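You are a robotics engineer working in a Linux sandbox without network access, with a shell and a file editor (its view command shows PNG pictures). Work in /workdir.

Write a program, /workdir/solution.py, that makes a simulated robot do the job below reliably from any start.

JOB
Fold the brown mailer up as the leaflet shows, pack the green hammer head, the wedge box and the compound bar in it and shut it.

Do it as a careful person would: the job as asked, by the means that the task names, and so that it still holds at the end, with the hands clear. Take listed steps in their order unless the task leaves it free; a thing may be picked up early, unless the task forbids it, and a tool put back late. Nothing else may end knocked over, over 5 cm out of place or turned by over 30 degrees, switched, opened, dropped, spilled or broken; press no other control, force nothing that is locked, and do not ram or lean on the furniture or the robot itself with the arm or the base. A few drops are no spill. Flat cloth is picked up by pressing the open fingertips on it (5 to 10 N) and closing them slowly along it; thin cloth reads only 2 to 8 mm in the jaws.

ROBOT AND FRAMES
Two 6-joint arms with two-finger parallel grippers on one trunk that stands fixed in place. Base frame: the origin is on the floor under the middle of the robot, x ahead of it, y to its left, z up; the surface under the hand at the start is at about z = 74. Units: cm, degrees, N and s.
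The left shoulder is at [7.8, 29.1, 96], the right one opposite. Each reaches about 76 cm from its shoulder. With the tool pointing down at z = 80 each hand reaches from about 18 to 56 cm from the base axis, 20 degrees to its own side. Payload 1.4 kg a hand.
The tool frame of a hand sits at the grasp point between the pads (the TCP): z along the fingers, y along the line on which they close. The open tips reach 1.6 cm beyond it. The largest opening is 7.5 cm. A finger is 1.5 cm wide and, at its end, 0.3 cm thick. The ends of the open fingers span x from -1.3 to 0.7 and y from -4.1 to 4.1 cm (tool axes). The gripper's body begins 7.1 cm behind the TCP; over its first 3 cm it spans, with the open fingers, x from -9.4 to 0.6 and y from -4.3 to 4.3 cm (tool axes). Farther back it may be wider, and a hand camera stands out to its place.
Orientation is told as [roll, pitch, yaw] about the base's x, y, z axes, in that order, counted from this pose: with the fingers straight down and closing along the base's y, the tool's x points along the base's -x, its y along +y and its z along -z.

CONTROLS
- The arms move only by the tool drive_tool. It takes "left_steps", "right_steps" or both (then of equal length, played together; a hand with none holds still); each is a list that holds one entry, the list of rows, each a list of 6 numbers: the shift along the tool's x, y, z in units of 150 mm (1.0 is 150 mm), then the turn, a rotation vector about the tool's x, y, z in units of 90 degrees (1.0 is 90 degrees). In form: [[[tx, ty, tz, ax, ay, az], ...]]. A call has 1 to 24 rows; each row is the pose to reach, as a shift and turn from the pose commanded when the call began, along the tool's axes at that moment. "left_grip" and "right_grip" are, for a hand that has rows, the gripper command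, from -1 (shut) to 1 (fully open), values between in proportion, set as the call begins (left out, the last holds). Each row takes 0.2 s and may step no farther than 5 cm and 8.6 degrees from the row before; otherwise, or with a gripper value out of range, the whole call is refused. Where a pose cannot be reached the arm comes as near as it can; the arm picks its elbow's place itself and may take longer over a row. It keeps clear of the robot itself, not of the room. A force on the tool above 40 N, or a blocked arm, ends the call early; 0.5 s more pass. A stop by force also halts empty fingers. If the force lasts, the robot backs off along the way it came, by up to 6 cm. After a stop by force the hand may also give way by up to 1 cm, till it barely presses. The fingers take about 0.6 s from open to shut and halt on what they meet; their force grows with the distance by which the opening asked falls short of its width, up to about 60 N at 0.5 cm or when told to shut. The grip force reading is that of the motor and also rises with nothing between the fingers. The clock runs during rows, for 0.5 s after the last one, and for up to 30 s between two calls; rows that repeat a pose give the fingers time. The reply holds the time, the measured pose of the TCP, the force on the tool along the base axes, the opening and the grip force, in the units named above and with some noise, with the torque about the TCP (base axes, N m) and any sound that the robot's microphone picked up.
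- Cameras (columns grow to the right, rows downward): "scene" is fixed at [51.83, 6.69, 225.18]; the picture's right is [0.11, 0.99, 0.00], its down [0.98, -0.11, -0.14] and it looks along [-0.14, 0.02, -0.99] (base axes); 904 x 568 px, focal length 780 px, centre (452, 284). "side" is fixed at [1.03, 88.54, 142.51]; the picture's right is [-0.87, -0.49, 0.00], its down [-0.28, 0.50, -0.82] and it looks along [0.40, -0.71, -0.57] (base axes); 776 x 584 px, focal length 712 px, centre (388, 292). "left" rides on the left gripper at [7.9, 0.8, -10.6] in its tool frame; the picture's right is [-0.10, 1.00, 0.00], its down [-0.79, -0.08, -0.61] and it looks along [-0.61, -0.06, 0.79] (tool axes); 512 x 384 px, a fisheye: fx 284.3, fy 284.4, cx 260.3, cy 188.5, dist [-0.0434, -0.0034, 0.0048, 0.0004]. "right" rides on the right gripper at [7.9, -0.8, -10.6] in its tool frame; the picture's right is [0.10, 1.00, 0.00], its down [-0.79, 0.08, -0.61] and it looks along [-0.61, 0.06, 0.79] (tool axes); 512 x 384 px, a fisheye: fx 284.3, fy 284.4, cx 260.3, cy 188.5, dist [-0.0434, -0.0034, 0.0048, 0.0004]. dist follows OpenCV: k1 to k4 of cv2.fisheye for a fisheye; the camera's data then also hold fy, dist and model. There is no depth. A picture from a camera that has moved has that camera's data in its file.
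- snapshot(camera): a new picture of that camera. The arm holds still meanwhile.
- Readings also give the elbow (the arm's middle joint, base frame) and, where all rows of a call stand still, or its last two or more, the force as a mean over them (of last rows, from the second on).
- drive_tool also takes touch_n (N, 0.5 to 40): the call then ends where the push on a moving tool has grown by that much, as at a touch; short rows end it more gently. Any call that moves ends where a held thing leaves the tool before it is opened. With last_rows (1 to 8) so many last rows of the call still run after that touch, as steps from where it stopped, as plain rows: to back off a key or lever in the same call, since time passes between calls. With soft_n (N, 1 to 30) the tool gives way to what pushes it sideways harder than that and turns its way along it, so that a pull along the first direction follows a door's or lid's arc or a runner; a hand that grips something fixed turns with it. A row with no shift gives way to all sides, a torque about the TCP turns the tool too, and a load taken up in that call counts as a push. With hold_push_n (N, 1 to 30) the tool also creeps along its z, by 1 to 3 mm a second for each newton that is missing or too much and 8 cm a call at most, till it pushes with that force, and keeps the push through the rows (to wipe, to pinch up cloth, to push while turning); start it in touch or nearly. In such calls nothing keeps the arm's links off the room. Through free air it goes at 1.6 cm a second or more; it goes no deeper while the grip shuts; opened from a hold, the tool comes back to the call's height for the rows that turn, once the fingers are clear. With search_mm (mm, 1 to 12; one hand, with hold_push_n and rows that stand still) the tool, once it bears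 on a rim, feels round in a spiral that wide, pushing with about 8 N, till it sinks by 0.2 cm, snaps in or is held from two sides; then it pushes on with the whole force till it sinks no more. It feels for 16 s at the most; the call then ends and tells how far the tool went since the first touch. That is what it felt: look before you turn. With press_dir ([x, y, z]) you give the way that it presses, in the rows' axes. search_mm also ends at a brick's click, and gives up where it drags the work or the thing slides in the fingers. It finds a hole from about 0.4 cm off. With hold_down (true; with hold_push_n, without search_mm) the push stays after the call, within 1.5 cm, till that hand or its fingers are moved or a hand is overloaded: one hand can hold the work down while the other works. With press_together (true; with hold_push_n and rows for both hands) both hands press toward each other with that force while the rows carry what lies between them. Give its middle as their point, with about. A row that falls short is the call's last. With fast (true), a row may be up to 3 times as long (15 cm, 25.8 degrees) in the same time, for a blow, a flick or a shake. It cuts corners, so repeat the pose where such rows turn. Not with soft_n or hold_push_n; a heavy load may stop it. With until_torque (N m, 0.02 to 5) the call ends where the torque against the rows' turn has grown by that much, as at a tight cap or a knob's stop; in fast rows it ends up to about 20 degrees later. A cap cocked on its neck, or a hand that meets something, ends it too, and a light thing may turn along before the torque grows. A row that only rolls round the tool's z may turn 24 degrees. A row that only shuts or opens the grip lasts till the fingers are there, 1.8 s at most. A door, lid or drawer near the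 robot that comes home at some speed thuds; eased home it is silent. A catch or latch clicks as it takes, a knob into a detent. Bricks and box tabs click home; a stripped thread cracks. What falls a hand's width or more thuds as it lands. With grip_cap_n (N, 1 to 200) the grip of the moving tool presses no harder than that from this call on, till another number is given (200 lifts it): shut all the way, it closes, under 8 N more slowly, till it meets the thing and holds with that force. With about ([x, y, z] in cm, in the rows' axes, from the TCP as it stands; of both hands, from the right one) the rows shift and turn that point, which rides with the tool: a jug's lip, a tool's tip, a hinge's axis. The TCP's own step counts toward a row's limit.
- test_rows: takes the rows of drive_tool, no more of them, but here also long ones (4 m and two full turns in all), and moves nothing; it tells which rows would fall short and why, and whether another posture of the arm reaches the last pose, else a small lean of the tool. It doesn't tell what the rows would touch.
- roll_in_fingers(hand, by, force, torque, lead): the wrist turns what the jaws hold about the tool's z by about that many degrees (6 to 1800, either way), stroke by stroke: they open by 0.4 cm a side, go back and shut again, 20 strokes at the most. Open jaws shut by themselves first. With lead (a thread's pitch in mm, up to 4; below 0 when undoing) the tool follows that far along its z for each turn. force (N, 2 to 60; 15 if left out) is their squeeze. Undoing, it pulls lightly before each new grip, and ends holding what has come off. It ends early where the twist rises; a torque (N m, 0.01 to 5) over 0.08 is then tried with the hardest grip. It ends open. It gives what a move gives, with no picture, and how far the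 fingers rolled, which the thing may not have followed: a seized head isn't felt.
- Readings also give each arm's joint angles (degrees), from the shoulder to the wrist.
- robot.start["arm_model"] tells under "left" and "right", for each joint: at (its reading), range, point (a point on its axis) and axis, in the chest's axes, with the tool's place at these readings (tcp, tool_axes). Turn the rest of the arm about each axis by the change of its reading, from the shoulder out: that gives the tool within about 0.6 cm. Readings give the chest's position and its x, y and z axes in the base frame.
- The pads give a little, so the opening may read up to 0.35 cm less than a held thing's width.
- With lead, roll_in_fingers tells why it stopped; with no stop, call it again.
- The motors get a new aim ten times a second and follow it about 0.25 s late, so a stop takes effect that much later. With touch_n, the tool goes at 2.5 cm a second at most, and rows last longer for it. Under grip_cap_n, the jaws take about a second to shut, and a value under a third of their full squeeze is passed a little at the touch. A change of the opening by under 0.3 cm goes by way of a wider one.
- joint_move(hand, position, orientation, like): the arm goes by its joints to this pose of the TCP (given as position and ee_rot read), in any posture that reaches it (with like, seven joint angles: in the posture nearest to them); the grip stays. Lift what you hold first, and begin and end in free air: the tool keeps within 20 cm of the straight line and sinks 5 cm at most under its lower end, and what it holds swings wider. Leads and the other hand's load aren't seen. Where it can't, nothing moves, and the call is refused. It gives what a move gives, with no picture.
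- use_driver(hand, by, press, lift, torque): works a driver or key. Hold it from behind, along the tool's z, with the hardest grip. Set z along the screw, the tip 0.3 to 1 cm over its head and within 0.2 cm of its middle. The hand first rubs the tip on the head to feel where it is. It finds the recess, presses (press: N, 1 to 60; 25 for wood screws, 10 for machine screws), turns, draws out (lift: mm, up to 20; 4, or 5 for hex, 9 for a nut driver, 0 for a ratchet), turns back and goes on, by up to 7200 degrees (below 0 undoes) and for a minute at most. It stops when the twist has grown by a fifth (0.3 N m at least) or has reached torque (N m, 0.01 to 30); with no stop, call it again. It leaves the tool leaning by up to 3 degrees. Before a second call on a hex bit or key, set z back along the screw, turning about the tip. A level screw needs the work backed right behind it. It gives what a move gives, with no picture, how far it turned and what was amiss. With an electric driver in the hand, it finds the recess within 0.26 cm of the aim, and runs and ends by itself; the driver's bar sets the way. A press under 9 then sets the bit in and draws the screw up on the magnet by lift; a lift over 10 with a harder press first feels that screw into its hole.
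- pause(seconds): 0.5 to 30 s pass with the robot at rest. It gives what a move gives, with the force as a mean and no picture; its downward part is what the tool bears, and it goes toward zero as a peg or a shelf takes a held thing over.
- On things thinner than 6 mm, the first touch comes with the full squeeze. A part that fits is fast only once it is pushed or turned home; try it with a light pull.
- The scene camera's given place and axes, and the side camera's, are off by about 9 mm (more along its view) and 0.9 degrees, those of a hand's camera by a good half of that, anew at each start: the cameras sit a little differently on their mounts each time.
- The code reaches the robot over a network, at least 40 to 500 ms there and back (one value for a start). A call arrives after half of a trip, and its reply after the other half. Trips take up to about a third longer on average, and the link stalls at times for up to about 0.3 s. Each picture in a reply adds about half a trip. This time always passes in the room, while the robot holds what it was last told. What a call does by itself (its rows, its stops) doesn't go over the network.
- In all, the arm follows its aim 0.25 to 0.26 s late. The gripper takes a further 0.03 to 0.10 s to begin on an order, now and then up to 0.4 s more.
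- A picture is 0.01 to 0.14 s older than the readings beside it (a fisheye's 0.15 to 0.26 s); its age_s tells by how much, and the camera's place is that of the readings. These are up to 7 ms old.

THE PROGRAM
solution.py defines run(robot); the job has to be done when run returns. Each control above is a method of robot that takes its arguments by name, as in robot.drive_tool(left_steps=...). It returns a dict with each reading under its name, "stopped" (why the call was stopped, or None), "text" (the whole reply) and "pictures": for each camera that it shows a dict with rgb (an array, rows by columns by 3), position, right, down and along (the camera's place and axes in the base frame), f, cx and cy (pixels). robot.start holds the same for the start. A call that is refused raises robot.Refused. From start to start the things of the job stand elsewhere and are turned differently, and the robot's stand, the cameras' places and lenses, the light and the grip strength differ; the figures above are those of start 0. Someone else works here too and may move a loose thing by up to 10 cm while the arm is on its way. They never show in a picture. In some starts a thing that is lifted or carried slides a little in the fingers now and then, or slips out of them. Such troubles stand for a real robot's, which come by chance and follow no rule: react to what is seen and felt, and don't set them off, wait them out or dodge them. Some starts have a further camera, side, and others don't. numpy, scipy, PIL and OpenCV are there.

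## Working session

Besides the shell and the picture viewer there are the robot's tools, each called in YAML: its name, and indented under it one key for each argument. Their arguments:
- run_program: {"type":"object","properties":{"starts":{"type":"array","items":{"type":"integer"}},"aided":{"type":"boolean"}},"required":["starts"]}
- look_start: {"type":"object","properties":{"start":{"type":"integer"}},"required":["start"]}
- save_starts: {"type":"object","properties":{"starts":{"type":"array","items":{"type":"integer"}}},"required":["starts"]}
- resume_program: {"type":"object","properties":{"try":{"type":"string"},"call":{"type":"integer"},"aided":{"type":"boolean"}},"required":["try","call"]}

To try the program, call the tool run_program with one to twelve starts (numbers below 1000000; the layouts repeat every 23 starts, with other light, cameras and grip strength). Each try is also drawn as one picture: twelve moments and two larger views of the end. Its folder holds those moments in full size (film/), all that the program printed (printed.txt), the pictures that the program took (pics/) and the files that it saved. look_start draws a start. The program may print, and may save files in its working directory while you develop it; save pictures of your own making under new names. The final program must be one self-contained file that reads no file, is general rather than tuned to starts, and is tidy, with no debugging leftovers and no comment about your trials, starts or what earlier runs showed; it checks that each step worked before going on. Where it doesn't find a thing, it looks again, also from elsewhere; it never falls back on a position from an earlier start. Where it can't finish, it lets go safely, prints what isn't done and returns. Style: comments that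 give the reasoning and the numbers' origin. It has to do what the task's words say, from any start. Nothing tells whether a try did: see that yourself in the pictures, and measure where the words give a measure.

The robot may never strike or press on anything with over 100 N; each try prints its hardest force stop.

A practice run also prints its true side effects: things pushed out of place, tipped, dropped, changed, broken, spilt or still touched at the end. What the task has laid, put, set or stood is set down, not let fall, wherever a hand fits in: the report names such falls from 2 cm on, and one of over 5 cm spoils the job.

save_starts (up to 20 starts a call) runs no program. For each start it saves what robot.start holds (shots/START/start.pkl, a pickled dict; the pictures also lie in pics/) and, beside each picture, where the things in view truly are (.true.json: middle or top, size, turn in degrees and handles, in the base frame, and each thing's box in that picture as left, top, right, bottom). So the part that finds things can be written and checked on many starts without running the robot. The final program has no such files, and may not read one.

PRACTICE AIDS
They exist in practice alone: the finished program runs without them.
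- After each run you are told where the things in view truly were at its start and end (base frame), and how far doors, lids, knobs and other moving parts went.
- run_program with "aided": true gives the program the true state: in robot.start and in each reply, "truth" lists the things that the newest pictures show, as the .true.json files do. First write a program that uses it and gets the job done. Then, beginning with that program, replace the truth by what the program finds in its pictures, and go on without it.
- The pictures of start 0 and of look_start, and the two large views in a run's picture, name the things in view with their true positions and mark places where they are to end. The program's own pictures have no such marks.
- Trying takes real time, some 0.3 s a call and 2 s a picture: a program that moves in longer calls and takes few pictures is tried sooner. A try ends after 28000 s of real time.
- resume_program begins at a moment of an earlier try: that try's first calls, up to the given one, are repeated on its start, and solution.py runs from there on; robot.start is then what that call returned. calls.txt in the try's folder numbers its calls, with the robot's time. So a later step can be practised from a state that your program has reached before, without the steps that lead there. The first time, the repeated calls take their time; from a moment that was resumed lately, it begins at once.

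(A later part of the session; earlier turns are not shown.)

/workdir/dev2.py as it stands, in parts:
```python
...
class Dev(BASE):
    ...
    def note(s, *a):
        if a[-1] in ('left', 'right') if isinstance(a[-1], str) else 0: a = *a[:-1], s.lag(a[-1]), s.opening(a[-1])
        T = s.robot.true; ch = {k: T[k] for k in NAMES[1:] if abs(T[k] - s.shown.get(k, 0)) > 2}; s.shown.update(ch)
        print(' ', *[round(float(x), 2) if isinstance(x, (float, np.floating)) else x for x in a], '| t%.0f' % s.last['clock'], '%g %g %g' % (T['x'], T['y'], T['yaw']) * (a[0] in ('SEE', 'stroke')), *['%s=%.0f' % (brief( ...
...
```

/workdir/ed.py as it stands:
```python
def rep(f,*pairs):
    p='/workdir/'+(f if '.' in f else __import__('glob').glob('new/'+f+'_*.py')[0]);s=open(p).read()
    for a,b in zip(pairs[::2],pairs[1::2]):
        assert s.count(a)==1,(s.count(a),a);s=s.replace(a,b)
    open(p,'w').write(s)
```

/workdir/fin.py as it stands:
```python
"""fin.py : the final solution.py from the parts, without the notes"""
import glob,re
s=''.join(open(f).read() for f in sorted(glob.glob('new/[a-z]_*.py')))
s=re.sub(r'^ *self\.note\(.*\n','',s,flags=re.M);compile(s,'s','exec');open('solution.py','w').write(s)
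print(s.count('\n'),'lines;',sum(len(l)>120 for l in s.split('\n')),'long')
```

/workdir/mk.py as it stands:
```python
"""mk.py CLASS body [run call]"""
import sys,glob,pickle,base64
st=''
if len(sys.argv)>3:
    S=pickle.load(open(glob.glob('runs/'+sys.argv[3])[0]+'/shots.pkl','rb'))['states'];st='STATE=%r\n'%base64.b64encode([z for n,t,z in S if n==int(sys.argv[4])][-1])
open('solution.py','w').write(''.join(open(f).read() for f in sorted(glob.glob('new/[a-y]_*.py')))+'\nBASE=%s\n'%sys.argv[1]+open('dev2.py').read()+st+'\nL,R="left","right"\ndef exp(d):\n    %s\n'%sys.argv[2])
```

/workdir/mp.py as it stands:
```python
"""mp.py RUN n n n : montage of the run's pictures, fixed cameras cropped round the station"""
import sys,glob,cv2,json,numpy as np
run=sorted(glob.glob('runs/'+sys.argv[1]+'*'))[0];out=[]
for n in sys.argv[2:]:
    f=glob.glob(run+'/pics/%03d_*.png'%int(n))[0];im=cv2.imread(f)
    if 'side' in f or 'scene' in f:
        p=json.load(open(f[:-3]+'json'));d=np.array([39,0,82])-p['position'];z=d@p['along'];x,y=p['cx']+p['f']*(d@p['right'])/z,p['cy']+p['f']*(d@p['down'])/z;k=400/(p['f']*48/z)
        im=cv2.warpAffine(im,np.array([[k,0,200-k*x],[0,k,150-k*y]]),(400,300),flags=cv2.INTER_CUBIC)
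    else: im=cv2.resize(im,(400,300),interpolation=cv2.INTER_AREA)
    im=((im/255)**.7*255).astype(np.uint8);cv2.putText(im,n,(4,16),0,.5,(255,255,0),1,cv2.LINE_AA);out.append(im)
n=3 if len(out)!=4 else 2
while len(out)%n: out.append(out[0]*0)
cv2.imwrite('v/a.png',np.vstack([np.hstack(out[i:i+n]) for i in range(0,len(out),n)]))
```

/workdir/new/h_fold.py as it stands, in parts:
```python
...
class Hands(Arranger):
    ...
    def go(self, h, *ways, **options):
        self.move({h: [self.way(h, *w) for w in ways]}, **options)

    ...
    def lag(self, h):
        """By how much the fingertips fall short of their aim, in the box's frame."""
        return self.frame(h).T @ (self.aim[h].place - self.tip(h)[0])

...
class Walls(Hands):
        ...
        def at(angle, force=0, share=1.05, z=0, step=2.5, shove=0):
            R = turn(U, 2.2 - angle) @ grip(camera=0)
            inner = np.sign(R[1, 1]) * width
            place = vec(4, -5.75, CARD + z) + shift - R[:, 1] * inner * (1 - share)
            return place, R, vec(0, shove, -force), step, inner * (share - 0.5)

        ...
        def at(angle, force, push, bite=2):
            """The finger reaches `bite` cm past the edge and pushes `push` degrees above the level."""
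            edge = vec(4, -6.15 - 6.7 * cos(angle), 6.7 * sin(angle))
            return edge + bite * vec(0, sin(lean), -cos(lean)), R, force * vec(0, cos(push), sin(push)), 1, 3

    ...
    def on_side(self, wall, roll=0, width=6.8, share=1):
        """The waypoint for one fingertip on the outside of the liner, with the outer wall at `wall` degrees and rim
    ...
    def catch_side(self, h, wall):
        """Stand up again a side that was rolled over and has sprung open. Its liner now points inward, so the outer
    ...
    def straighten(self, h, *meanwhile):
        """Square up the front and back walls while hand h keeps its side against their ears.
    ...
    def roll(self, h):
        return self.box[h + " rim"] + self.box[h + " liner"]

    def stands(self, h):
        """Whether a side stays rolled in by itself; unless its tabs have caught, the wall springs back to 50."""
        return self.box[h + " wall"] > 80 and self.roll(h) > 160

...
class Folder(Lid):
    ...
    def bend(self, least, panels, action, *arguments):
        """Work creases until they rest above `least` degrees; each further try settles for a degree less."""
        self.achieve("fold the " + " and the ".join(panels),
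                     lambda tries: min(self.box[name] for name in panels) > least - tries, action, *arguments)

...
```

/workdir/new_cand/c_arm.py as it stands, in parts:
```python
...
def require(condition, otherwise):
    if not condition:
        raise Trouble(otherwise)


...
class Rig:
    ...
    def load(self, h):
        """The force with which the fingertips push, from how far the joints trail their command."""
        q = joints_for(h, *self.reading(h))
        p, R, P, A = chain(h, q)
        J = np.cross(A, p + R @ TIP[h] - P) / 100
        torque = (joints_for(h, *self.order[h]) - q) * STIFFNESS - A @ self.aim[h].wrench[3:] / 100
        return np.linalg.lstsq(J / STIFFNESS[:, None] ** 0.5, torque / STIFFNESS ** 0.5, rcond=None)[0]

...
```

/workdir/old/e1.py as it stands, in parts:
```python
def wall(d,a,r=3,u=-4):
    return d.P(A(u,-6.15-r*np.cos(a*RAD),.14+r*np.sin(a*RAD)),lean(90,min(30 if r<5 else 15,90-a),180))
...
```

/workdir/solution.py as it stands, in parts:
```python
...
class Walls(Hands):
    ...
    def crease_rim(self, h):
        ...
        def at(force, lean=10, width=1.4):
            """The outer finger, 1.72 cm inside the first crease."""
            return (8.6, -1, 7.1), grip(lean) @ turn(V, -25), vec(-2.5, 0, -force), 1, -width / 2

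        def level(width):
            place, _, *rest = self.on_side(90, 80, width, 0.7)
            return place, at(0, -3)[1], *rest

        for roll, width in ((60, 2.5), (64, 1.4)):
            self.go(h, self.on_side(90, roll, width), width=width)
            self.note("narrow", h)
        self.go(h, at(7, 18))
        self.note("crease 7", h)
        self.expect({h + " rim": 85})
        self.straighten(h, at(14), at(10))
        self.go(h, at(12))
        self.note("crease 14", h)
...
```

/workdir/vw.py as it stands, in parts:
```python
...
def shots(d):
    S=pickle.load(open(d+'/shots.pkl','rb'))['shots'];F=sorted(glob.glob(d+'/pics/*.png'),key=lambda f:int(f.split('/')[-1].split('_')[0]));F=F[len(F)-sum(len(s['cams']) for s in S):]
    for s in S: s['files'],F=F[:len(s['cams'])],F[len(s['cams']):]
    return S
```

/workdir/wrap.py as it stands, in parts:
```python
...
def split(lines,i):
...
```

```bash
cd /workdir && python3 mp.py 100_start511 397 398 425 426 442 443 469 470 548; python3 - <<'E'
import pickle
S=pickle.load(open('runs/100_start511/shots.pkl','rb'))['shots']
for k in (57,59,60,61,63,67,69): print(k,[round(S[k]['seen']['right '+n]) for n in ('wall','rim','liner')],[S[k]['true']['right '+n] for n in ('wall','rim','liner')],[n for n in S[k]['fresh'] if 'right' in n])
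E
```

```text
57 [14, 78, 94] [90.3, 99.1, 19.1] ['right back ear', 'right front ear']
59 [14, 78, 94] [90.3, 99.1, 19.1] ['right back ear', 'right front ear']
60 [-3, 51, 75] [41.3, 83.9, 24.6] ['right wall', 'right back ear', 'right liner', 'right wing', 'right front ear', 'right rim']
61 [47, 14, 96] [41.3, 83.9, 48.4] ['right liner', 'right front ear']
63 [46, 16, 98] [42.9, 62.3, 48.3] ['right wall', 'right liner', 'right wing', 'right front ear', 'right rim']
67 [42, 18, 90] [37.7, 62.4, 47.8] ['right wall', 'right back ear', 'right liner', 'right wing', 'right front ear', 'right rim']
69 [39, 20, 90] [37.7, 62.4, 47.8] ['right back ear', 'right front ear']
```

View /workdir/v/a.png

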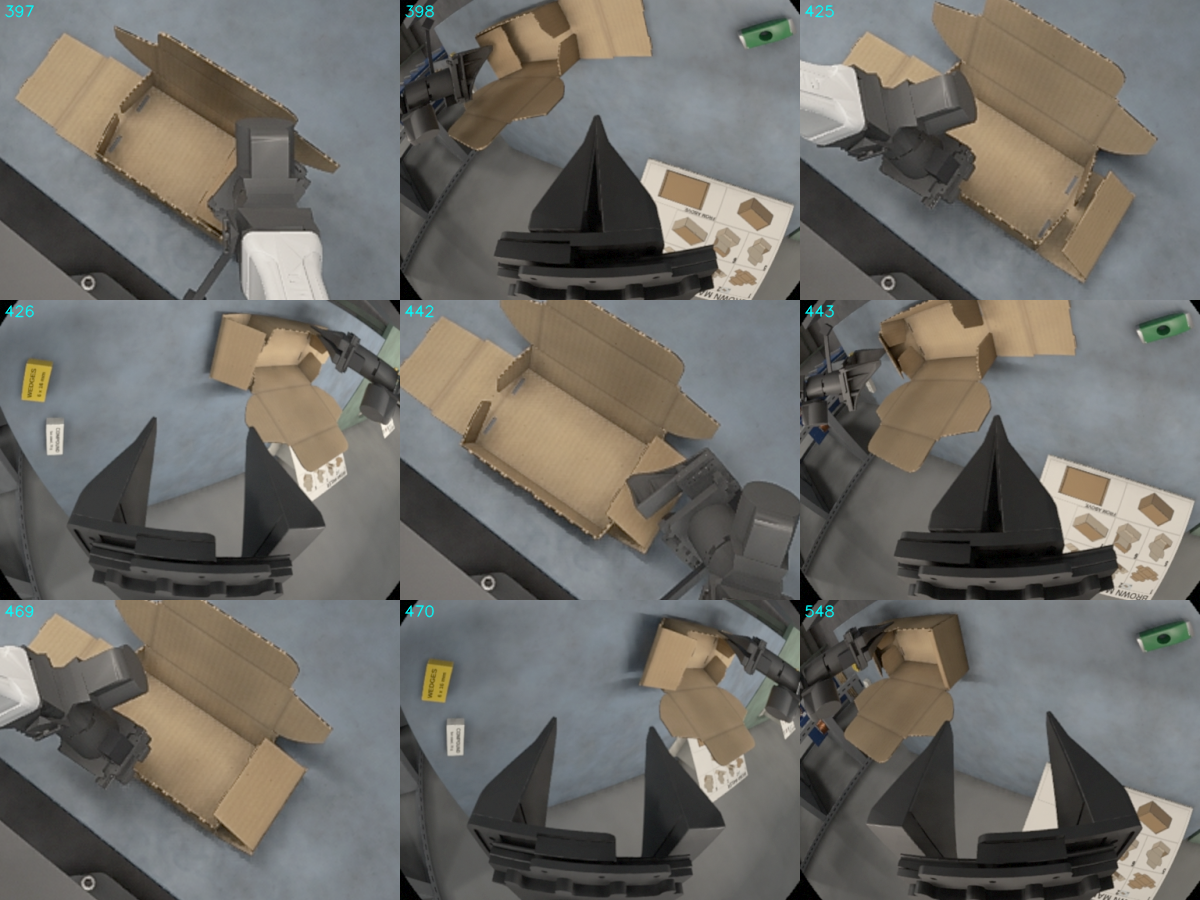

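```bash
cd /workdir && cat > /tmp/e.py <<'E'
from ed import rep
rep('h','''            place, _, *rest = self.on_side(90, 80, width, 0.7)
            return place, at(0, -3)[1], *rest
''','''            place, _, *rest = self.on_side(90, 95 if sunk else 80, width, 0.7)
            return place, at(0, -20 if sunk else -3)[1], *rest
''','''        self.go(h, at(26 / np.clip(1.72 + self.lag(h)[0], 1.45, 2.2)))
        self.note("crease 18", h)
        # The inner finger takes the liner over before the jaws part; an outer one that still bore would drag the wall.
        self.go(h, at(8, 0, 2.8), width=2.8)
''','''        self.go(h, at(26 / np.clip(1.72 + self.lag(h)[0], 1.45, 2.2)))
        self.note("crease 18", h)
        # The inner finger takes the liner over before the jaws part; an outer one that still bore would drag the wall.
        # Where the liner has given way and slopes down, the hand has to lean with it.
        sunk = self.lag(h)[2] > 0.8
        self.go(h, at(8, -12 if sunk else 0, 2.8), width=2.8)
''','''        self.note("up", h)
        self.straighten(h)
''','''        self.note("up", h)
''','''        self.note("caught", h)
''','''        self.note("caught", h)
        self.go(h, self.on_side(90, 110, 4.8))
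''','''            self.catch_side(h, max(wall, 20))
''','''            self.catch_side(h, max(wall, 20))
            self.straighten(h)
''','''        self.note("128", h)
''','''        self.note("128", h)
        require(norm(self.lag(h)) < 3, "the side is not where the fingers feel for it")
''','key=lambda side: 15 < self.box[side + " wall"] < 80)','key=lambda side: self.roll(side) > 30 and not self.stands(side))',
'for squeeze in (8, 11):','for squeeze in (7, 7, 11):')
rep('f','''        starts = [{**self.box, **self.fast}, {**self.box, **self.unsure, **self.fast}][:1 + (len(self.unsure) > 1)]
''','''        sprung = {name: SPRUNG[part] for name in self.unsure if (part := name.split()[-1]) in SPRUNG}
        guesses = [{}, *(guess for guess in (self.unsure, sprung) if len(guess) > 1)]
        starts = [{**self.box, **guess, **self.fast} for guess in guesses]
''','''The coarse fit starts both from
        what is expected and from how things were before, in case the move did nothing. The back wall is always in
        doubt, since it sways with the lid on it."""''','''The coarse fit starts from what
        is expected, from how things were before, in case the move did nothing, and from a side that has sprung open.
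        The back wall is always in doubt, since it sways with the lid on it."""''','''POSE = dict(x=2, y=2, yaw=4)
''','''POSE = dict(x=2, y=2, yaw=4)

# Where the creases of a side come to rest if it is rolled in and its tabs do not catch: at about half their bend.
SPRUNG = dict(wall=45, rim=55, liner=40)
''')
E
PYTHONPATH=. python3 /tmp/e.py; python3 fin.py; python3 mk.py Folder "d.lock_side()" '100_start511' 321
```

```text
2125 lines; 0 long
```

resume_program:
  try: "100_start511"
  call: 321
  aided: true

```text
start 511: the program ran to its end; ended at 540 s after 52 calls; force stops 0; side effects: post box front is still touched; post box right inner is still touched; picture: runs/101_start511/film.png
truly, at the start (base frame, cm): brown mailer middle [45.3, 14.6, 74.1], turned -117.0 degrees; green hammer head middle [33.3, 42.4, 75.1], turned 31.0 degrees; brown mailer inside top [45.7, 14.4, 74.3], turned -117.0 degrees; wedge box middle [43.5, -29.6, 74.9], turned 119.0 degrees; compound bar middle [45.0, -20.7, 74.9], turned -12.0 degrees; brown mailer right inner wall middle [35.8, -4.2, 74.1], turned to 0.0 degrees (shut 90.0, open 0.0); brown mailer right wall top middle [37.5, -0.9, 74.1], turned to 0.0 degrees (shut 90.0, open 0.0); brown mailer right outer wall middle [39.1, 2.4, 74.1], turned to 0.0 degrees (shut 90.0, open 0.0); brown mailer right front ear middle [31.2, 7.5, 74.1], turned to -0.0 degrees (shut 90.0, open 0.0); brown mailer front wall middle [36.9, 18.9, 74.1], turned to 0.0 degrees (shut 90.0, open 0.0); brown mailer right back ear middle [47.9, -1.0, 74.1], turned to 0.0 degrees (shut 90.0, open 0.0); brown mailer left front ear middle [42.7, 30.2, 74.1], turned to -0.0 degrees (shut 90.0, open 0.0); brown mailer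 left outer wall middle [51.5, 26.8, 74.1], turned to 0.0 degrees (shut 90.0, open 0.0); brown mailer right lid wing middle [56.9, -4.4, 74.1], turned to 0.0 degrees (shut 90.0, open 0.0); brown mailer left wall top middle [53.2, 30.1, 74.1], turned to 0.0 degrees (shut 90.0, open 0.0); brown mailer back wall middle [53.8, 10.3, 74.1], turned to -0.0 degrees (shut 90.0, open 0.0)
truly, at the end (base frame, cm): brown mailer middle [36.5, -1.0, 74.1], turned -86.0 degrees; green hammer head middle [33.3, 42.4, 75.1], turned 31.0 degrees; brown mailer inside top [36.9, -1.0, 74.3], turned -86.0 degrees; wedge box middle [39.2, -44.8, 74.9], turned 155.0 degrees; compound bar middle [51.3, -44.9, 74.9], turned -18.0 degrees; brown mailer right inner wall middle [37.0, -7.9, 79.6], turned to 21.8 degrees (shut 90.0, open 0.0); brown mailer right wall top middle [37.3, -11.3, 80.8], turned to 93.2 degrees (shut 90.0, open 0.0); brown mailer left front ear middle [32.3, 9.2, 77.4], turned to 80.2 degrees (shut 90.0, open 0.0); brown mailer right front ear middle [33.8, -11.2, 77.4], turned to 89.4 degrees (shut 90.0, open 0.0); brown mailer front wall middle [30.3, -1.5, 77.5], turned to 89.2 degrees (shut 90.0, open 0.0); brown mailer right outer wall middle [37.3, -11.5, 77.5], turned to 87.4 degrees (shut 90.0, open 0.0); brown mailer right back ear middle [40.6, -10.7, 77.3], turned to 89.4 degrees (shut 90.0, open 0.0); brown mailer left back ear middle [39.1, 9.8, 77.3], turned to 77.4 degrees (shut 90.0, open 0.0); brown mailer left outer wall middle [35.5, 12.7, 74.2], turned to 0.1 degrees (shut 90.0, open 0.0); brown mailer right lid wing middle [43.3, -12.2, 86.9], turned to 0.2 degrees (shut 90.0, open 0.0); brown mailer back wall middle [42.6, -0.5, 77.5], turned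 to 90.8 degrees (shut 90.0, open 0.0)
truly, parts that move: brown mailer right inner wall turns from 90 (shut) to 0 (open) degrees: 0 at the start, -0.2 to 25.5 on the way, 21.8 at the end; brown mailer right wall top turns from 90 (shut) to 0 (open) degrees: 0 at the start, -0.1 to 99.4 on the way, 93.2 at the end; brown mailer right outer wall turns from 90 (shut) to 0 (open) degrees: 0 at the start, -0.1 to 90.4 on the way, 87.4 at the end; brown mailer right front ear turns from 90 (shut) to 0 (open) degrees: -0 at the start, -3.8 to 150 on the way, 89.4 at the end; brown mailer front wall turns from 90 (shut) to 0 (open) degrees: 0 at the start, 0 to 139.6 on the way, 89.2 at the end; brown mailer right back ear turns from 90 (shut) to 0 (open) degrees: 0 at the start, -14.5 to 141.1 on the way, 89.4 at the end; brown mailer left front ear turns from 90 (shut) to 0 (open) degrees: -0 at the start, -3.8 to 150 on the way, 80.2 at the end; brown mailer left outer wall turns from 90 (shut) to 0 (open) degrees: 0 at the start, -0.1 to 3.2 on the way, 0.1 at the end
FAIL lock the first side Trouble('a pose was out of reach') [('lock_side', 1852), ('crease_rim', 1784), ('go', 1357), ('move', 398), ('drive', 431)]
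```

```bash
cd /workdir && tail -22 runs/101*/notes.txt; python3 mk.py Folder "d.box.update(locked(R,85,10)); d.expect(locked(R)); d.see(); print([d.box['right '+k] for k in SPRUNG]); d.loose_sides=lambda:[R]; d.lock_side()" '100_start511' 392
```

```text
  free [-0.3  0.2  0.3] 6.84 | t482 
  propped [-0.   0.1  0.2] 0.0 | t488 
  unpropped [-0.3  0.2  0.4] 6.84 | t492 
  SEE 1 0.94 !Rw 102.4 !Rr 22.0 | t493 37.1 0.9 -88 fr=81 ba=90 Rfe=90 Rbe=90 Rw=90 Rr=40 Rl=10
  retaken [-0.4  0.2  0.4] 6.84 | t504 
  narrow [-0.7  0.5  1. ] 2.46 | t505 
  narrow [-0.9  0.5  0.9] 1.39 | t507 
  crease 7 [-0.1  0.5  0.3] 1.38 | t508 
  free [-0.1  0.5  0.3] 1.38 | t511 
  propped [-0.   0.2  0.2] 0.0 | t517 
  meanwhile [0.5 0.6 0.8] 1.34 | t518 
  meanwhile [0.2 1.5 1.9] 1.34 | t520 
  unpropped [0.2 1.5 1.9] 1.34 | t524 
  SEE 2 0.91 !Rw 107.9 !Rr 108.0 !Rl 11.0 | t525 36.4 -1 -86 fr=86 Rr=99 Rl=21
  retaken [0.3 1.6 1.9] 1.34 | t535 
  crease 14 [1.3 1.8 1.8] 1.34 | t536 
  crease 18 [1.3 1.8 1.8] 1.34 | t537 
   >> the right forearm leant on something, up to 6 N
  parted [1.5 1.3 1.3] 2.83 | t539 
   >> right hand out of reach, approached as far as the arm can: row 2 (row 2: the arm would meet the other arm; short by 0.7 cm and 5.0 degrees)
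   >> the right forearm leant on something, up to 14 N
FAIL lock the first side Trouble('a pose was out of reach') [('lock_side', 1852), ('crease_rim', 1784), ('go', 1357), ('move', 398), ('drive', 431)]
```

resume_program:
  try: "100_start511"
  call: 392
  aided: true

```text
start 511: the program ran to its end; ended at 628 s after 40 calls; force stops 0; side effects: post box front is still touched; picture: runs/102_start511/film.png
truly, at the start (base frame, cm): brown mailer middle [45.3, 14.6, 74.1], turned -117.0 degrees; green hammer head middle [33.3, 42.4, 75.1], turned 31.0 degrees; brown mailer inside top [45.7, 14.4, 74.3], turned -117.0 degrees; wedge box middle [43.5, -29.6, 74.9], turned 119.0 degrees; compound bar middle [45.0, -20.7, 74.9], turned -12.0 degrees; brown mailer right inner wall middle [35.8, -4.2, 74.1], turned to 0.0 degrees (shut 90.0, open 0.0); brown mailer right wall top middle [37.5, -0.9, 74.1], turned to 0.0 degrees (shut 90.0, open 0.0); brown mailer right outer wall middle [39.1, 2.4, 74.1], turned to 0.0 degrees (shut 90.0, open 0.0); brown mailer right front ear middle [31.2, 7.5, 74.1], turned to -0.0 degrees (shut 90.0, open 0.0); brown mailer front wall middle [36.9, 18.9, 74.1], turned to 0.0 degrees (shut 90.0, open 0.0); brown mailer right back ear middle [47.9, -1.0, 74.1], turned to 0.0 degrees (shut 90.0, open 0.0); brown mailer left front ear middle [42.7, 30.2, 74.1], turned to -0.0 degrees (shut 90.0, open 0.0); brown mailer left outer wall middle [51.5, 26.8, 74.1], turned to 0.0 degrees (shut 90.0, open 0.0); brown mailer right lid wing middle [56.9, -4.4, 74.1], turned to 0.0 degrees (shut 90.0, open 0.0); brown mailer left wall top middle [53.2, 30.1, 74.1], turned to 0.0 degrees (shut 90.0, open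 0.0); brown mailer back wall middle [53.8, 10.3, 74.1], turned to -0.0 degrees (shut 90.0, open 0.0)
truly, at the end (base frame, cm): brown mailer middle [35.5, 0.4, 74.1], turned -80.0 degrees; green hammer head middle [33.3, 42.4, 75.1], turned 31.0 degrees; brown mailer inside top [35.9, 0.5, 74.3], turned -80.0 degrees; wedge box middle [39.2, -44.8, 74.9], turned 155.0 degrees; compound bar middle [51.3, -44.9, 74.9], turned -18.0 degrees; brown mailer left front ear middle [30.3, 10.1, 77.4], turned to 80.3 degrees (shut 90.0, open 0.0); brown mailer front wall middle [29.3, -0.7, 77.5], turned to 88.7 degrees (shut 90.0, open 0.0); brown mailer left outer wall middle [33.2, 13.9, 74.2], turned to 0.1 degrees (shut 90.0, open 0.0); brown mailer left back ear middle [37.5, 11.5, 77.6], turned to 77.5 degrees (shut 90.0, open 0.0); brown mailer left wall top middle [32.5, 17.5, 74.2], turned to 0.5 degrees (shut 90.0, open 0.0); brown mailer back wall middle [41.9, 1.5, 77.5], turned to 83.6 degrees (shut 90.0, open 0.0); brown mailer right front ear middle [33.8, -10.0, 77.4], turned to 89.5 degrees (shut 90.0, open 0.0); brown mailer right inner wall middle [37.1, -9.1, 77.7], turned to 99.3 degrees (shut 90.0, open 0.0); brown mailer left inner wall middle [31.9, 21.1, 74.2], turned to 0.1 degrees (shut 90.0, open 0.0); brown mailer left lid wing middle [40.8, 13.2, 86.8], turned to 1.4 degrees (shut 90.0, open 0.0); brown mailer lid middle [42.9, 1.7, 86.8], turned to 0.8 degrees (shut 90.0, open 0.0)
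truly, parts that move: brown mailer right inner wall turns from 90 (shut) to 0 (open) degrees: 0 at the start, 0 to 115.5 on the way, 99.3 at the end; brown mailer right wall top turns from 90 (shut) to 0 (open) degrees: 0 at the start, -0.1 to 152.7 on the way, 80 at the end; brown mailer right outer wall turns from 90 (shut) to 0 (open) degrees: 0 at the start, -0.1 to 90.4 on the way, 89.6 at the end; brown mailer right front ear turns from 90 (shut) to 0 (open) degrees: -0 at the start, -0 to 102.7 on the way, 89.5 at the end; brown mailer front wall turns from 90 (shut) to 0 (open) degrees: 0 at the start, 0 to 88.7 on the way, 88.7 at the end; brown mailer right back ear turns from 90 (shut) to 0 (open) degrees: 0 at the start, 0 to 101.7 on the way, 89.6 at the end; brown mailer left front ear turns from 90 (shut) to 0 (open) degrees: -0 at the start, -0 to 80.7 on the way, 80.3 at the end; brown mailer left outer wall turns from 90 (shut) to 0 (open) degrees: 0 at the start, 0 to 3.2 on the way, 0.1 at the end
  pressed 20 5.9 [-0.4  1.2  1.6] 0.94 | t622
```

```bash
cd /workdir && cat runs/102*/notes.txt
```

```text
  SEE 0 0.93 !Rbe 90.1 | t565 36.9 0.8 -87 fr=88 ba=78 Rfe=81 Rbe=76 Rw=90 Rr=99 Rl=19 Lfe=80 Lbe=78
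[13.047972248857528, 81.98636440704146, 33.68335827160614]
  SEE 1 0.9 !Rbe 90.0 | t570 37.3 0.5 -90
  up [-0.1  0.1  0.2] 7.53 | t579 
  caught [ 0.1  0.2 -0.2] 4.82 | t582 
  free [-0.   0.3  0.5] 4.8 | t587 
  propped [-0.1  0.2  0.2] 0.0 | t593 
  unpropped [-0.2  0.5  0.7] 4.8 | t597 
  SEE 2 0.92 !Rw 110.8 !Rr 43.8 !Rl 70.4 | t598 35.6 0.5 -80 fr=78 Rfe=89 Rbe=89 Rw=87 Rr=60 Rl=63
  retaken [-0.1  0.7  0.8] 4.82 | t609 
  128 [-0.   0.7  0.6] 4.85 | t612 
  down [0.1 0.8 0.7] 3.99 | t614 
  shut 21.5 [-0.2  0.7 -0.2] 0.95 | t616 
  pressed 10 6.4 [-0.3  0.8  0.8] 0.95 | t620 
  pressed 15 5.4 [-0.2  1.   1.4] 0.94 | t621 
   >> heard: click, click
  pressed 20 5.9 [-0.4  1.2  1.6] 0.94 | t622 
```

```bash
cd /workdir && cat > /tmp/e.py <<'E'
from ed import rep
rep('h','''            place, _, *rest = self.on_side(90, 95 if sunk else 80, width, 0.7)
            return place, at(0, -20 if sunk else -3)[1], *rest
''','''            place, _, *rest = self.on_side(90, 80, width, 0.7)
            return place, at(0, -3)[1], *rest
''','''        # The inner finger takes the liner over before the jaws part; an outer one that still bore would drag the wall.
        # Where the liner has given way and slopes down, the hand has to lean with it.
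        sunk = self.lag(h)[2] > 0.8
        self.go(h, at(8, -12 if sunk else 0, 2.8), width=2.8)
''','''        # The inner finger takes the liner over before the jaws part; an outer one that still bore would drag the wall.
        # So would one that has sunk below the rim: then the side is better let go and caught again.
        require(self.lag(h)[2] < 0.9, "the fingers slid down the liner")
        self.go(h, at(8, 0, 2.8), width=2.8)
''')
E
PYTHONPATH=. python3 /tmp/e.py; python3 fin.py; python3 mk.py Folder "d.achieve('one', lambda t: len(d.loose_sides())<2, d.lock_side); d.achieve('two', lambda t: not d.loose_sides(), d.lock_side)" '100_start511' 321
```

```text
2125 lines; 0 long
```

resume_program:
  try: "100_start511"
  call: 321
  aided: true

```text
start 511: the program ran to its end; ended at 624 s after 113 calls; force stops 0; side effects: post box front is still touched; picture: runs/103_start511/film.png
truly, at the start (base frame, cm): brown mailer middle [45.3, 14.6, 74.1], turned -117.0 degrees; green hammer head middle [33.3, 42.4, 75.1], turned 31.0 degrees; brown mailer inside top [45.7, 14.4, 74.3], turned -117.0 degrees; wedge box middle [43.5, -29.6, 74.9], turned 119.0 degrees; compound bar middle [45.0, -20.7, 74.9], turned -12.0 degrees; brown mailer right inner wall middle [35.8, -4.2, 74.1], turned to 0.0 degrees (shut 90.0, open 0.0); brown mailer right wall top middle [37.5, -0.9, 74.1], turned to 0.0 degrees (shut 90.0, open 0.0); brown mailer right outer wall middle [39.1, 2.4, 74.1], turned to 0.0 degrees (shut 90.0, open 0.0); brown mailer right front ear middle [31.2, 7.5, 74.1], turned to -0.0 degrees (shut 90.0, open 0.0); brown mailer front wall middle [36.9, 18.9, 74.1], turned to 0.0 degrees (shut 90.0, open 0.0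); brown mailer right back ear middle [47.9, -1.0, 74.1], turned to 0.0 degrees (shut 90.0, open 0.0); brown mailer left front ear middle [42.7, 30.2, 74.1], turned to -0.0 degrees (shut 90.0, open 0.0); brown mailer left outer wall middle [51.5, 26.8, 74.1], turned to 0.0 degrees (shut 90.0, open 0.0); brown mailer right lid wing middle [56.9, -4.4, 74.1], turned to 0.0 degrees (shut 90.0, open 0.0); brown mailer left wall top middle [53.2, 30.1, 74.1], turned to 0.0 degrees (shut 90.0, open 0.0); brown mailer back wall middle [53.8, 10.3, 74.1], turned to -0.0 degrees (shut 90.0, open 0.0)
truly, at the end (base frame, cm): brown mailer middle [37.1, -0.8, 74.2], turned -91.0 degrees; green hammer head middle [33.3, 42.4, 75.1], turned 31.0 degrees; brown mailer inside top [37.5, -0.8, 74.3], turned -91.0 degrees; wedge box middle [39.2, -44.8, 74.9], turned 155.0 degrees; compound bar middle [51.3, -44.9, 74.9], turned -18.0 degrees; brown mailer right front ear middle [33.5, -10.7, 77.5], turned to 89.5 degrees (shut 90.0, open 0.0); brown mailer front wall middle [30.9, -0.7, 77.5], turned to 87.8 degrees (shut 90.0, open 0.0); brown mailer right inner wall middle [37.0, -10.4, 77.7], turned to 98.2 degrees (shut 90.0, open 0.0); brown mailer right outer wall middle [37.0, -11.1, 77.5], turned to 89.6 degrees (shut 90.0, open 0.0); brown mailer right wall top middle [37.0, -10.8, 80.9], turned to 81.1 degrees (shut 90.0, open 0.0); brown mailer right back ear middle [40.6, -10.8, 77.5], turned to 89.5 degrees (shut 90.0, open 0.0); brown mailer back wall middle [43.5, -0.9, 77.5], turned to 86.7 degrees (shut 90.0, open 0.0); brown mailer left front ear middle [33.8, 9.3, 77.5], turned to 89.5 degrees (shut 90.0, open 0.0); brown mailer right lid wing middle [43.8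, -12.6, 86.9], turned to 0.2 degrees (shut 90.0, open 0.0); brown mailer lid middle [44.0, -0.9, 86.8], turned to 0.5 degrees (shut 90.0, open 0.0); brown mailer left inner wall middle [37.3, 8.9, 77.7], turned to 98.9 degrees (shut 90.0, open 0.0)
truly, parts that move: brown mailer right inner wall turns from 90 (shut) to 0 (open) degrees: 0 at the start, 0 to 110.1 on the way, 98.2 at the end; brown mailer right wall top turns from 90 (shut) to 0 (open) degrees: 0 at the start, -0.1 to 100.5 on the way, 81.1 at the end; brown mailer right outer wall turns from 90 (shut) to 0 (open) degrees: 0 at the start, 0 to 90.4 on the way, 89.6 at the end; brown mailer right front ear turns from 90 (shut) to 0 (open) degrees: -0 at the start, -0 to 90.5 on the way, 89.5 at the end; brown mailer front wall turns from 90 (shut) to 0 (open) degrees: 0 at the start, 0 to 88.6 on the way, 87.8 at the end; brown mailer right back ear turns from 90 (shut) to 0 (open) degrees: 0 at the start, 0 to 94.6 on the way, 89.5 at the end; brown mailer left front ear turns from 90 (shut) to 0 (open) degrees: -0 at the start, -0 to 90.1 on the way, 89.5 at the end; brown mailer left outer wall turns from 90 (shut) to 0 (open) degrees: 0 at the start, 0 to 90.4 on the way, 89.6 at the end
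  SEE 6 0.95 | t623 37.1 -0.8 -91 Lfe=90 Lr=80 Ll=99
```

```bash
cd /workdir && cat runs/103*/notes.txt | grep -vE 'propped|free|narrow|under'
```

```text
#0 lock_side
  SEE 0 0.92 | t459 38.1 0.3 -90 fr=85 ba=74 Rfe=81 Rbe=76 Lfe=81 Lbe=78
  up [ 0.5  0.2 -0.1] 6.8 | t473 
  half [-0.3  0.2  0.3] 6.81 | t477 
  SEE 1 0.94 | t492 37.5 1 -88 fr=81 ba=90 Rfe=90 Rbe=90 Rw=90 Rr=40 Rl=10
  retaken [-0.5  0.2  0.5] 6.81 | t503 
  crease 7 [-0.6  0.5  0.1] 1.37 | t507 
  meanwhile [-0.3  0.6  0.3] 1.36 | t518 
  meanwhile [-0.2  0.5  0.2] 1.38 | t519 
  SEE 2 0.96 !Rr 85.7 | t524 37.2 1.3 -86 fr=86 Rr=99 Rl=6
  retaken [-0.1  0.5  0.2] 1.36 | t534 
  crease 14 [-0.3  0.6  0.3] 1.36 | t535 
  crease 18 [-0.4  0.6  0.4] 1.36 | t536 
  parted [0.3 0.4 0.4] 2.79 | t537 
  back [0.2 0.4 0.8] 2.77 | t538 
  level [0.4 0.4 0.6] 5.95 | t540 
  128 [-0.3  0.6  0.6] 4.8 | t544 
  down [-0.2  0.8  0.6] 4.02 | t547 
  shut 18.4 [-0.1  0.7 -0.6] 0.87 | t549 
   >> heard: click, click
  pressed 10 7.9 [-0.2  0.5  0.1] 0.92 | t552 
  SEE 3 0.94 | t558 37.4 1.4 -86 ba=85 Rl=98
#66 lock_side
  SEE 4 0.97 | t565 37.4 1.1 -86 Rr=81
  SEE 5 0.82 | t576 37.4 -0.2 -90
  up [ 0.4  0.1 -0.1] 6.81 | t590 
  half [-0.2  0.3  0.2] 6.82 | t595 
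  crease 7 [-0.2  0.5 -0. ] 1.4 | t599 
  crease 14 [-0.2  0.6  0.1] 1.4 | t600 
  crease 18 [-0.2  0.6  0.2] 1.39 | t601 
  parted [-0.1  0.6  0.2] 2.83 | t603 
  back [0.1 0.4 0.4] 2.79 | t604 
  level [0.4 0.4 0.5] 5.97 | t606 
  128 [-0.3  0.4  0.6] 4.84 | t609 
  down [-0.3  0.9  0.5] 4.04 | t612 
  shut 19.2 [ 0.1  0.7 -0.6] 0.91 | t614 
   >> heard: click, click
  pressed 10 7.6 [0.  0.5 0.1] 0.96 | t617 
  SEE 6 0.95 | t623 37.1 -0.8 -91 Lfe=90 Lr=80 Ll=99
```

```bash
cd /workdir && grep -c '(8.6, -1, 7.1)' solution.py && sed -i 's/(8.6, -1, 7.1)/(7.9, -1, 7.1)/; s/((60, 2.5), (64, 1.4))/((64, 2.2), (72, 1.0))/' solution.py
```

```text
1
```

resume_program:
  try: "100_start511"
  call: 321
  aided: true

```text
start 511: the program ran to its end; ended at 709 s after 164 calls; force stops 0; side effects: post box front is still touched; picture: runs/104_start511/film.png
truly, at the start (base frame, cm): brown mailer middle [45.3, 14.6, 74.1], turned -117.0 degrees; green hammer head middle [33.3, 42.4, 75.1], turned 31.0 degrees; brown mailer inside top [45.7, 14.4, 74.3], turned -117.0 degrees; wedge box middle [43.5, -29.6, 74.9], turned 119.0 degrees; compound bar middle [45.0, -20.7, 74.9], turned -12.0 degrees; brown mailer right inner wall middle [35.8, -4.2, 74.1], turned to 0.0 degrees (shut 90.0, open 0.0); brown mailer right wall top middle [37.5, -0.9, 74.1], turned to 0.0 degrees (shut 90.0, open 0.0); brown mailer right outer wall middle [39.1, 2.4, 74.1], turned to 0.0 degrees (shut 90.0, open 0.0); brown mailer right front ear middle [31.2, 7.5, 74.1], turned to -0.0 degrees (shut 90.0, open 0.0); brown mailer front wall middle [36.9, 18.9, 74.1], turned to 0.0 degrees (shut 90.0, open 0.0); brown mailer right back ear middle [47.9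, -1.0, 74.1], turned to 0.0 degrees (shut 90.0, open 0.0); brown mailer left front ear middle [42.7, 30.2, 74.1], turned to -0.0 degrees (shut 90.0, open 0.0); brown mailer left outer wall middle [51.5, 26.8, 74.1], turned to 0.0 degrees (shut 90.0, open 0.0); brown mailer right lid wing middle [56.9, -4.4, 74.1], turned to 0.0 degrees (shut 90.0, open 0.0); brown mailer left wall top middle [53.2, 30.1, 74.1], turned to 0.0 degrees (shut 90.0, open 0.0); brown mailer back wall middle [53.8, 10.3, 74.1], turned to -0.0 degrees (shut 90.0, open 0.0)
truly, at the end (base frame, cm): brown mailer middle [37.6, 0.0, 74.2], turned -90.0 degrees; green hammer head middle [33.3, 42.4, 75.1], turned 31.0 degrees; brown mailer inside top [38.0, 0.0, 74.3], turned -90.0 degrees; wedge box middle [39.2, -44.8, 74.9], turned 155.0 degrees; compound bar middle [51.3, -44.9, 74.9], turned -18.0 degrees; brown mailer left front ear middle [34.0, 10.0, 77.6], turned to 89.5 degrees (shut 90.0, open 0.0); brown mailer front wall middle [31.3, 0.0, 77.5], turned to 86.0 degrees (shut 90.0, open 0.0); brown mailer left inner wall middle [37.6, 9.7, 77.7], turned to 97.9 degrees (shut 90.0, open 0.0); brown mailer left outer wall middle [37.6, 10.4, 77.5], turned to 89.6 degrees (shut 90.0, open 0.0); brown mailer left wall top middle [37.6, 10.0, 80.9], turned to 81.4 degrees (shut 90.0, open 0.0); brown mailer left back ear middle [41.4, 10.0, 77.6], turned to 89.5 degrees (shut 90.0, open 0.0); brown mailer back wall middle [44.1, 0.0, 77.5], turned to 84.4 degrees (shut 90.0, open 0.0); brown mailer right front ear middle [34.0, -10.0, 77.6], turned to 89.5 degrees (shut 90.0, open 0.0); brown mailer right inner wall middle [37.6, -9.6, 77.7], turned to 98.4 degrees (shut 90.0, open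 0.0); brown mailer left lid wing middle [44.9, 11.7, 86.9], turned to 1.2 degrees (shut 90.0, open 0.0); brown mailer lid middle [45.0, 0.0, 86.8], turned to 0.5 degrees (shut 90.0, open 0.0)
truly, parts that move: brown mailer right inner wall turns from 90 (shut) to 0 (open) degrees: 0 at the start, 0 to 109.7 on the way, 98.4 at the end; brown mailer right wall top turns from 90 (shut) to 0 (open) degrees: 0 at the start, -0.1 to 100.4 on the way, 80.9 at the end; brown mailer right outer wall turns from 90 (shut) to 0 (open) degrees: 0 at the start, 0 to 90.4 on the way, 89.6 at the end; brown mailer right front ear turns from 90 (shut) to 0 (open) degrees: -0 at the start, -0 to 90.5 on the way, 89.5 at the end; brown mailer front wall turns from 90 (shut) to 0 (open) degrees: 0 at the start, 0 to 88.9 on the way, 86 at the end; brown mailer right back ear turns from 90 (shut) to 0 (open) degrees: 0 at the start, 0 to 94.7 on the way, 89.5 at the end; brown mailer left front ear turns from 90 (shut) to 0 (open) degrees: -0 at the start, -0 to 91.3 on the way, 89.5 at the end; brown mailer left outer wall turns from 90 (shut) to 0 (open) degrees: 0 at the start, 0 to 90.4 on the way, 89.6 at the end
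  SEE 10 0.95 | t708 37.6 0 -90 fr=86 Rfe=90 Rl=98
```

```bash
cd /workdir && cat runs/104*/notes.txt | grep -vE 'propped|free|narrow|under'
```

```text
#0 lock_side
  SEE 0 0.93 | t460 37.4 0.6 -89 fr=87 ba=74 Rfe=81 Rbe=76 Lfe=81 Lbe=78
  up [ 0.5  0.1 -0.2] 6.79 | t474 
  half [-0.2  0.2  0.3] 6.8 | t478 
  SEE 1 0.95 | t493 37.1 0.9 -88 fr=81 ba=90 Rfe=90 Rbe=90 Rw=90 Rr=42 Rl=10
  retaken [-0.4  0.3  0.5] 6.8 | t504 
  crease 7 [-1.4  0.3  0.2] 1.04 | t507 
  meanwhile [-0.1  0.2  0.2] 1.03 | t518 
  meanwhile [-0.   0.2  0.1] 1.04 | t520 
  SEE 2 0.96 !Rr 91.5 !Rl 13.2 | t525 36.7 2.3 -85 fr=86 Rr=97 Rl=4
  retaken [-0.   0.2  0.2] 1.03 | t535 
  crease 14 [-0.3  0.5  0.8] 1.03 | t536 
  crease 18 [0.  2.1 3. ] 0.97 | t537 
Trouble with the step 'one': the fingers slid down the liner.
  SEE 3 0.87 !Rfe 87.9 !Rbe 90.1 !Rr 89.4 !Rl 12.8 | t549 36.3 -5.9 -74 fr=72 Rfe=81 Rbe=80 Rw=51 Rr=59 Rl=23
#59 lock_side
  SEE 4 0.9 !Rbe 90.1 !Rr 89.4 !Rl 12.8 | t562 37.3 -0.6 -91 fr=87 ba=76 Rfe=84 Rbe=76 Rw=48
  up [ 0.5  0.1 -0.2] 6.8 | t576 
  half [-0.2  0.3  0.2] 6.83 | t580 
  SEE 5 0.78 !Lbe 84.2 | t595 36.7 -1.2 -94 fr=81 ba=88 Lfe=90 Lbe=90 Lw=90 Lr=42 Ll=10
  retaken [-0.3  0.3  0.3] 6.79 | t606 
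  crease 7 [-1.6  0.5 -0.1] 1.05 | t610 
  meanwhile [-0.   0.5 -0.1] 1.02 | t621 
  meanwhile [ 0.   0.4 -0.1] 1.02 | t622 
  SEE 6 0.93 !Lbe 84.2 !Lr 69.4 !Ll 11.2 | t627 36.1 -2.9 -99 fr=84 Lr=79 Ll=2
  retaken [ 0.1  0.4 -0. ] 1.04 | t637 
  crease 14 [-1.6  0.6  0.1] 1.06 | t639 
  crease 18 [-1.7  0.6  0.3] 1.05 | t640 
  parted [-1.4  0.5  0.2] 2.82 | t641 
  back [-0.2  0.5  0.7] 2.76 | t642 
  level [0.2 0.5 0.5] 6.06 | t644 
  128 [-0.4  0.8  0.6] 4.78 | t647 
  down [-0.3  1.   0.8] 3.96 | t650 
  shut 7.8 [-0.1  0.8 -0.2] 0.92 | t652 
   >> heard: click, click
  pressed 10 5.5 [-0.1  0.5  0.5] 0.96 | t656 
  SEE 7 0.92 !Rbe 90.0 !Rr 76.2 !Rl 5.6 | t662 36.3 -3 -99 fr=88 ba=84 Rbe=79 Rw=40 Ll=98
#130 lock_side
  SEE 8 0.96 !Rbe 89.9 !Rr 75.8 !Rl 5.3 | t668 36.4 -2.9 -100
  SEE 9 0.88 !Rbe 89.9 | t680 37.5 -0.1 -91
  up [0.1 0.2 0.1] 7.51 | t688 
  caught [ 0.1  0.2 -0.2] 4.8 | t692 
  128 [-0.2  0.8  0.7] 4.8 | t695 
  down [-0.2  0.9  0.5] 4.0 | t698 
  shut 17.8 [-0.1  0.8 -0.4] 0.92 | t700 
   >> heard: click, click
  SEE 10 0.95 | t708 37.6 0 -90 fr=86 Rfe=90 Rl=98
```

```bash
cd /workdir && python3 fin.py && cp solution.py final3.py && rm -rf new_final3 && cp -r new new_final3 && grep -c 'if name not in SIGN' solution.py && python3 -m pyflakes solution.py 2>&1 | head; grep -n 'note(' solution.py
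```

```text
2125 lines; 0 long
1
python3.13: No module named pyflakes
```

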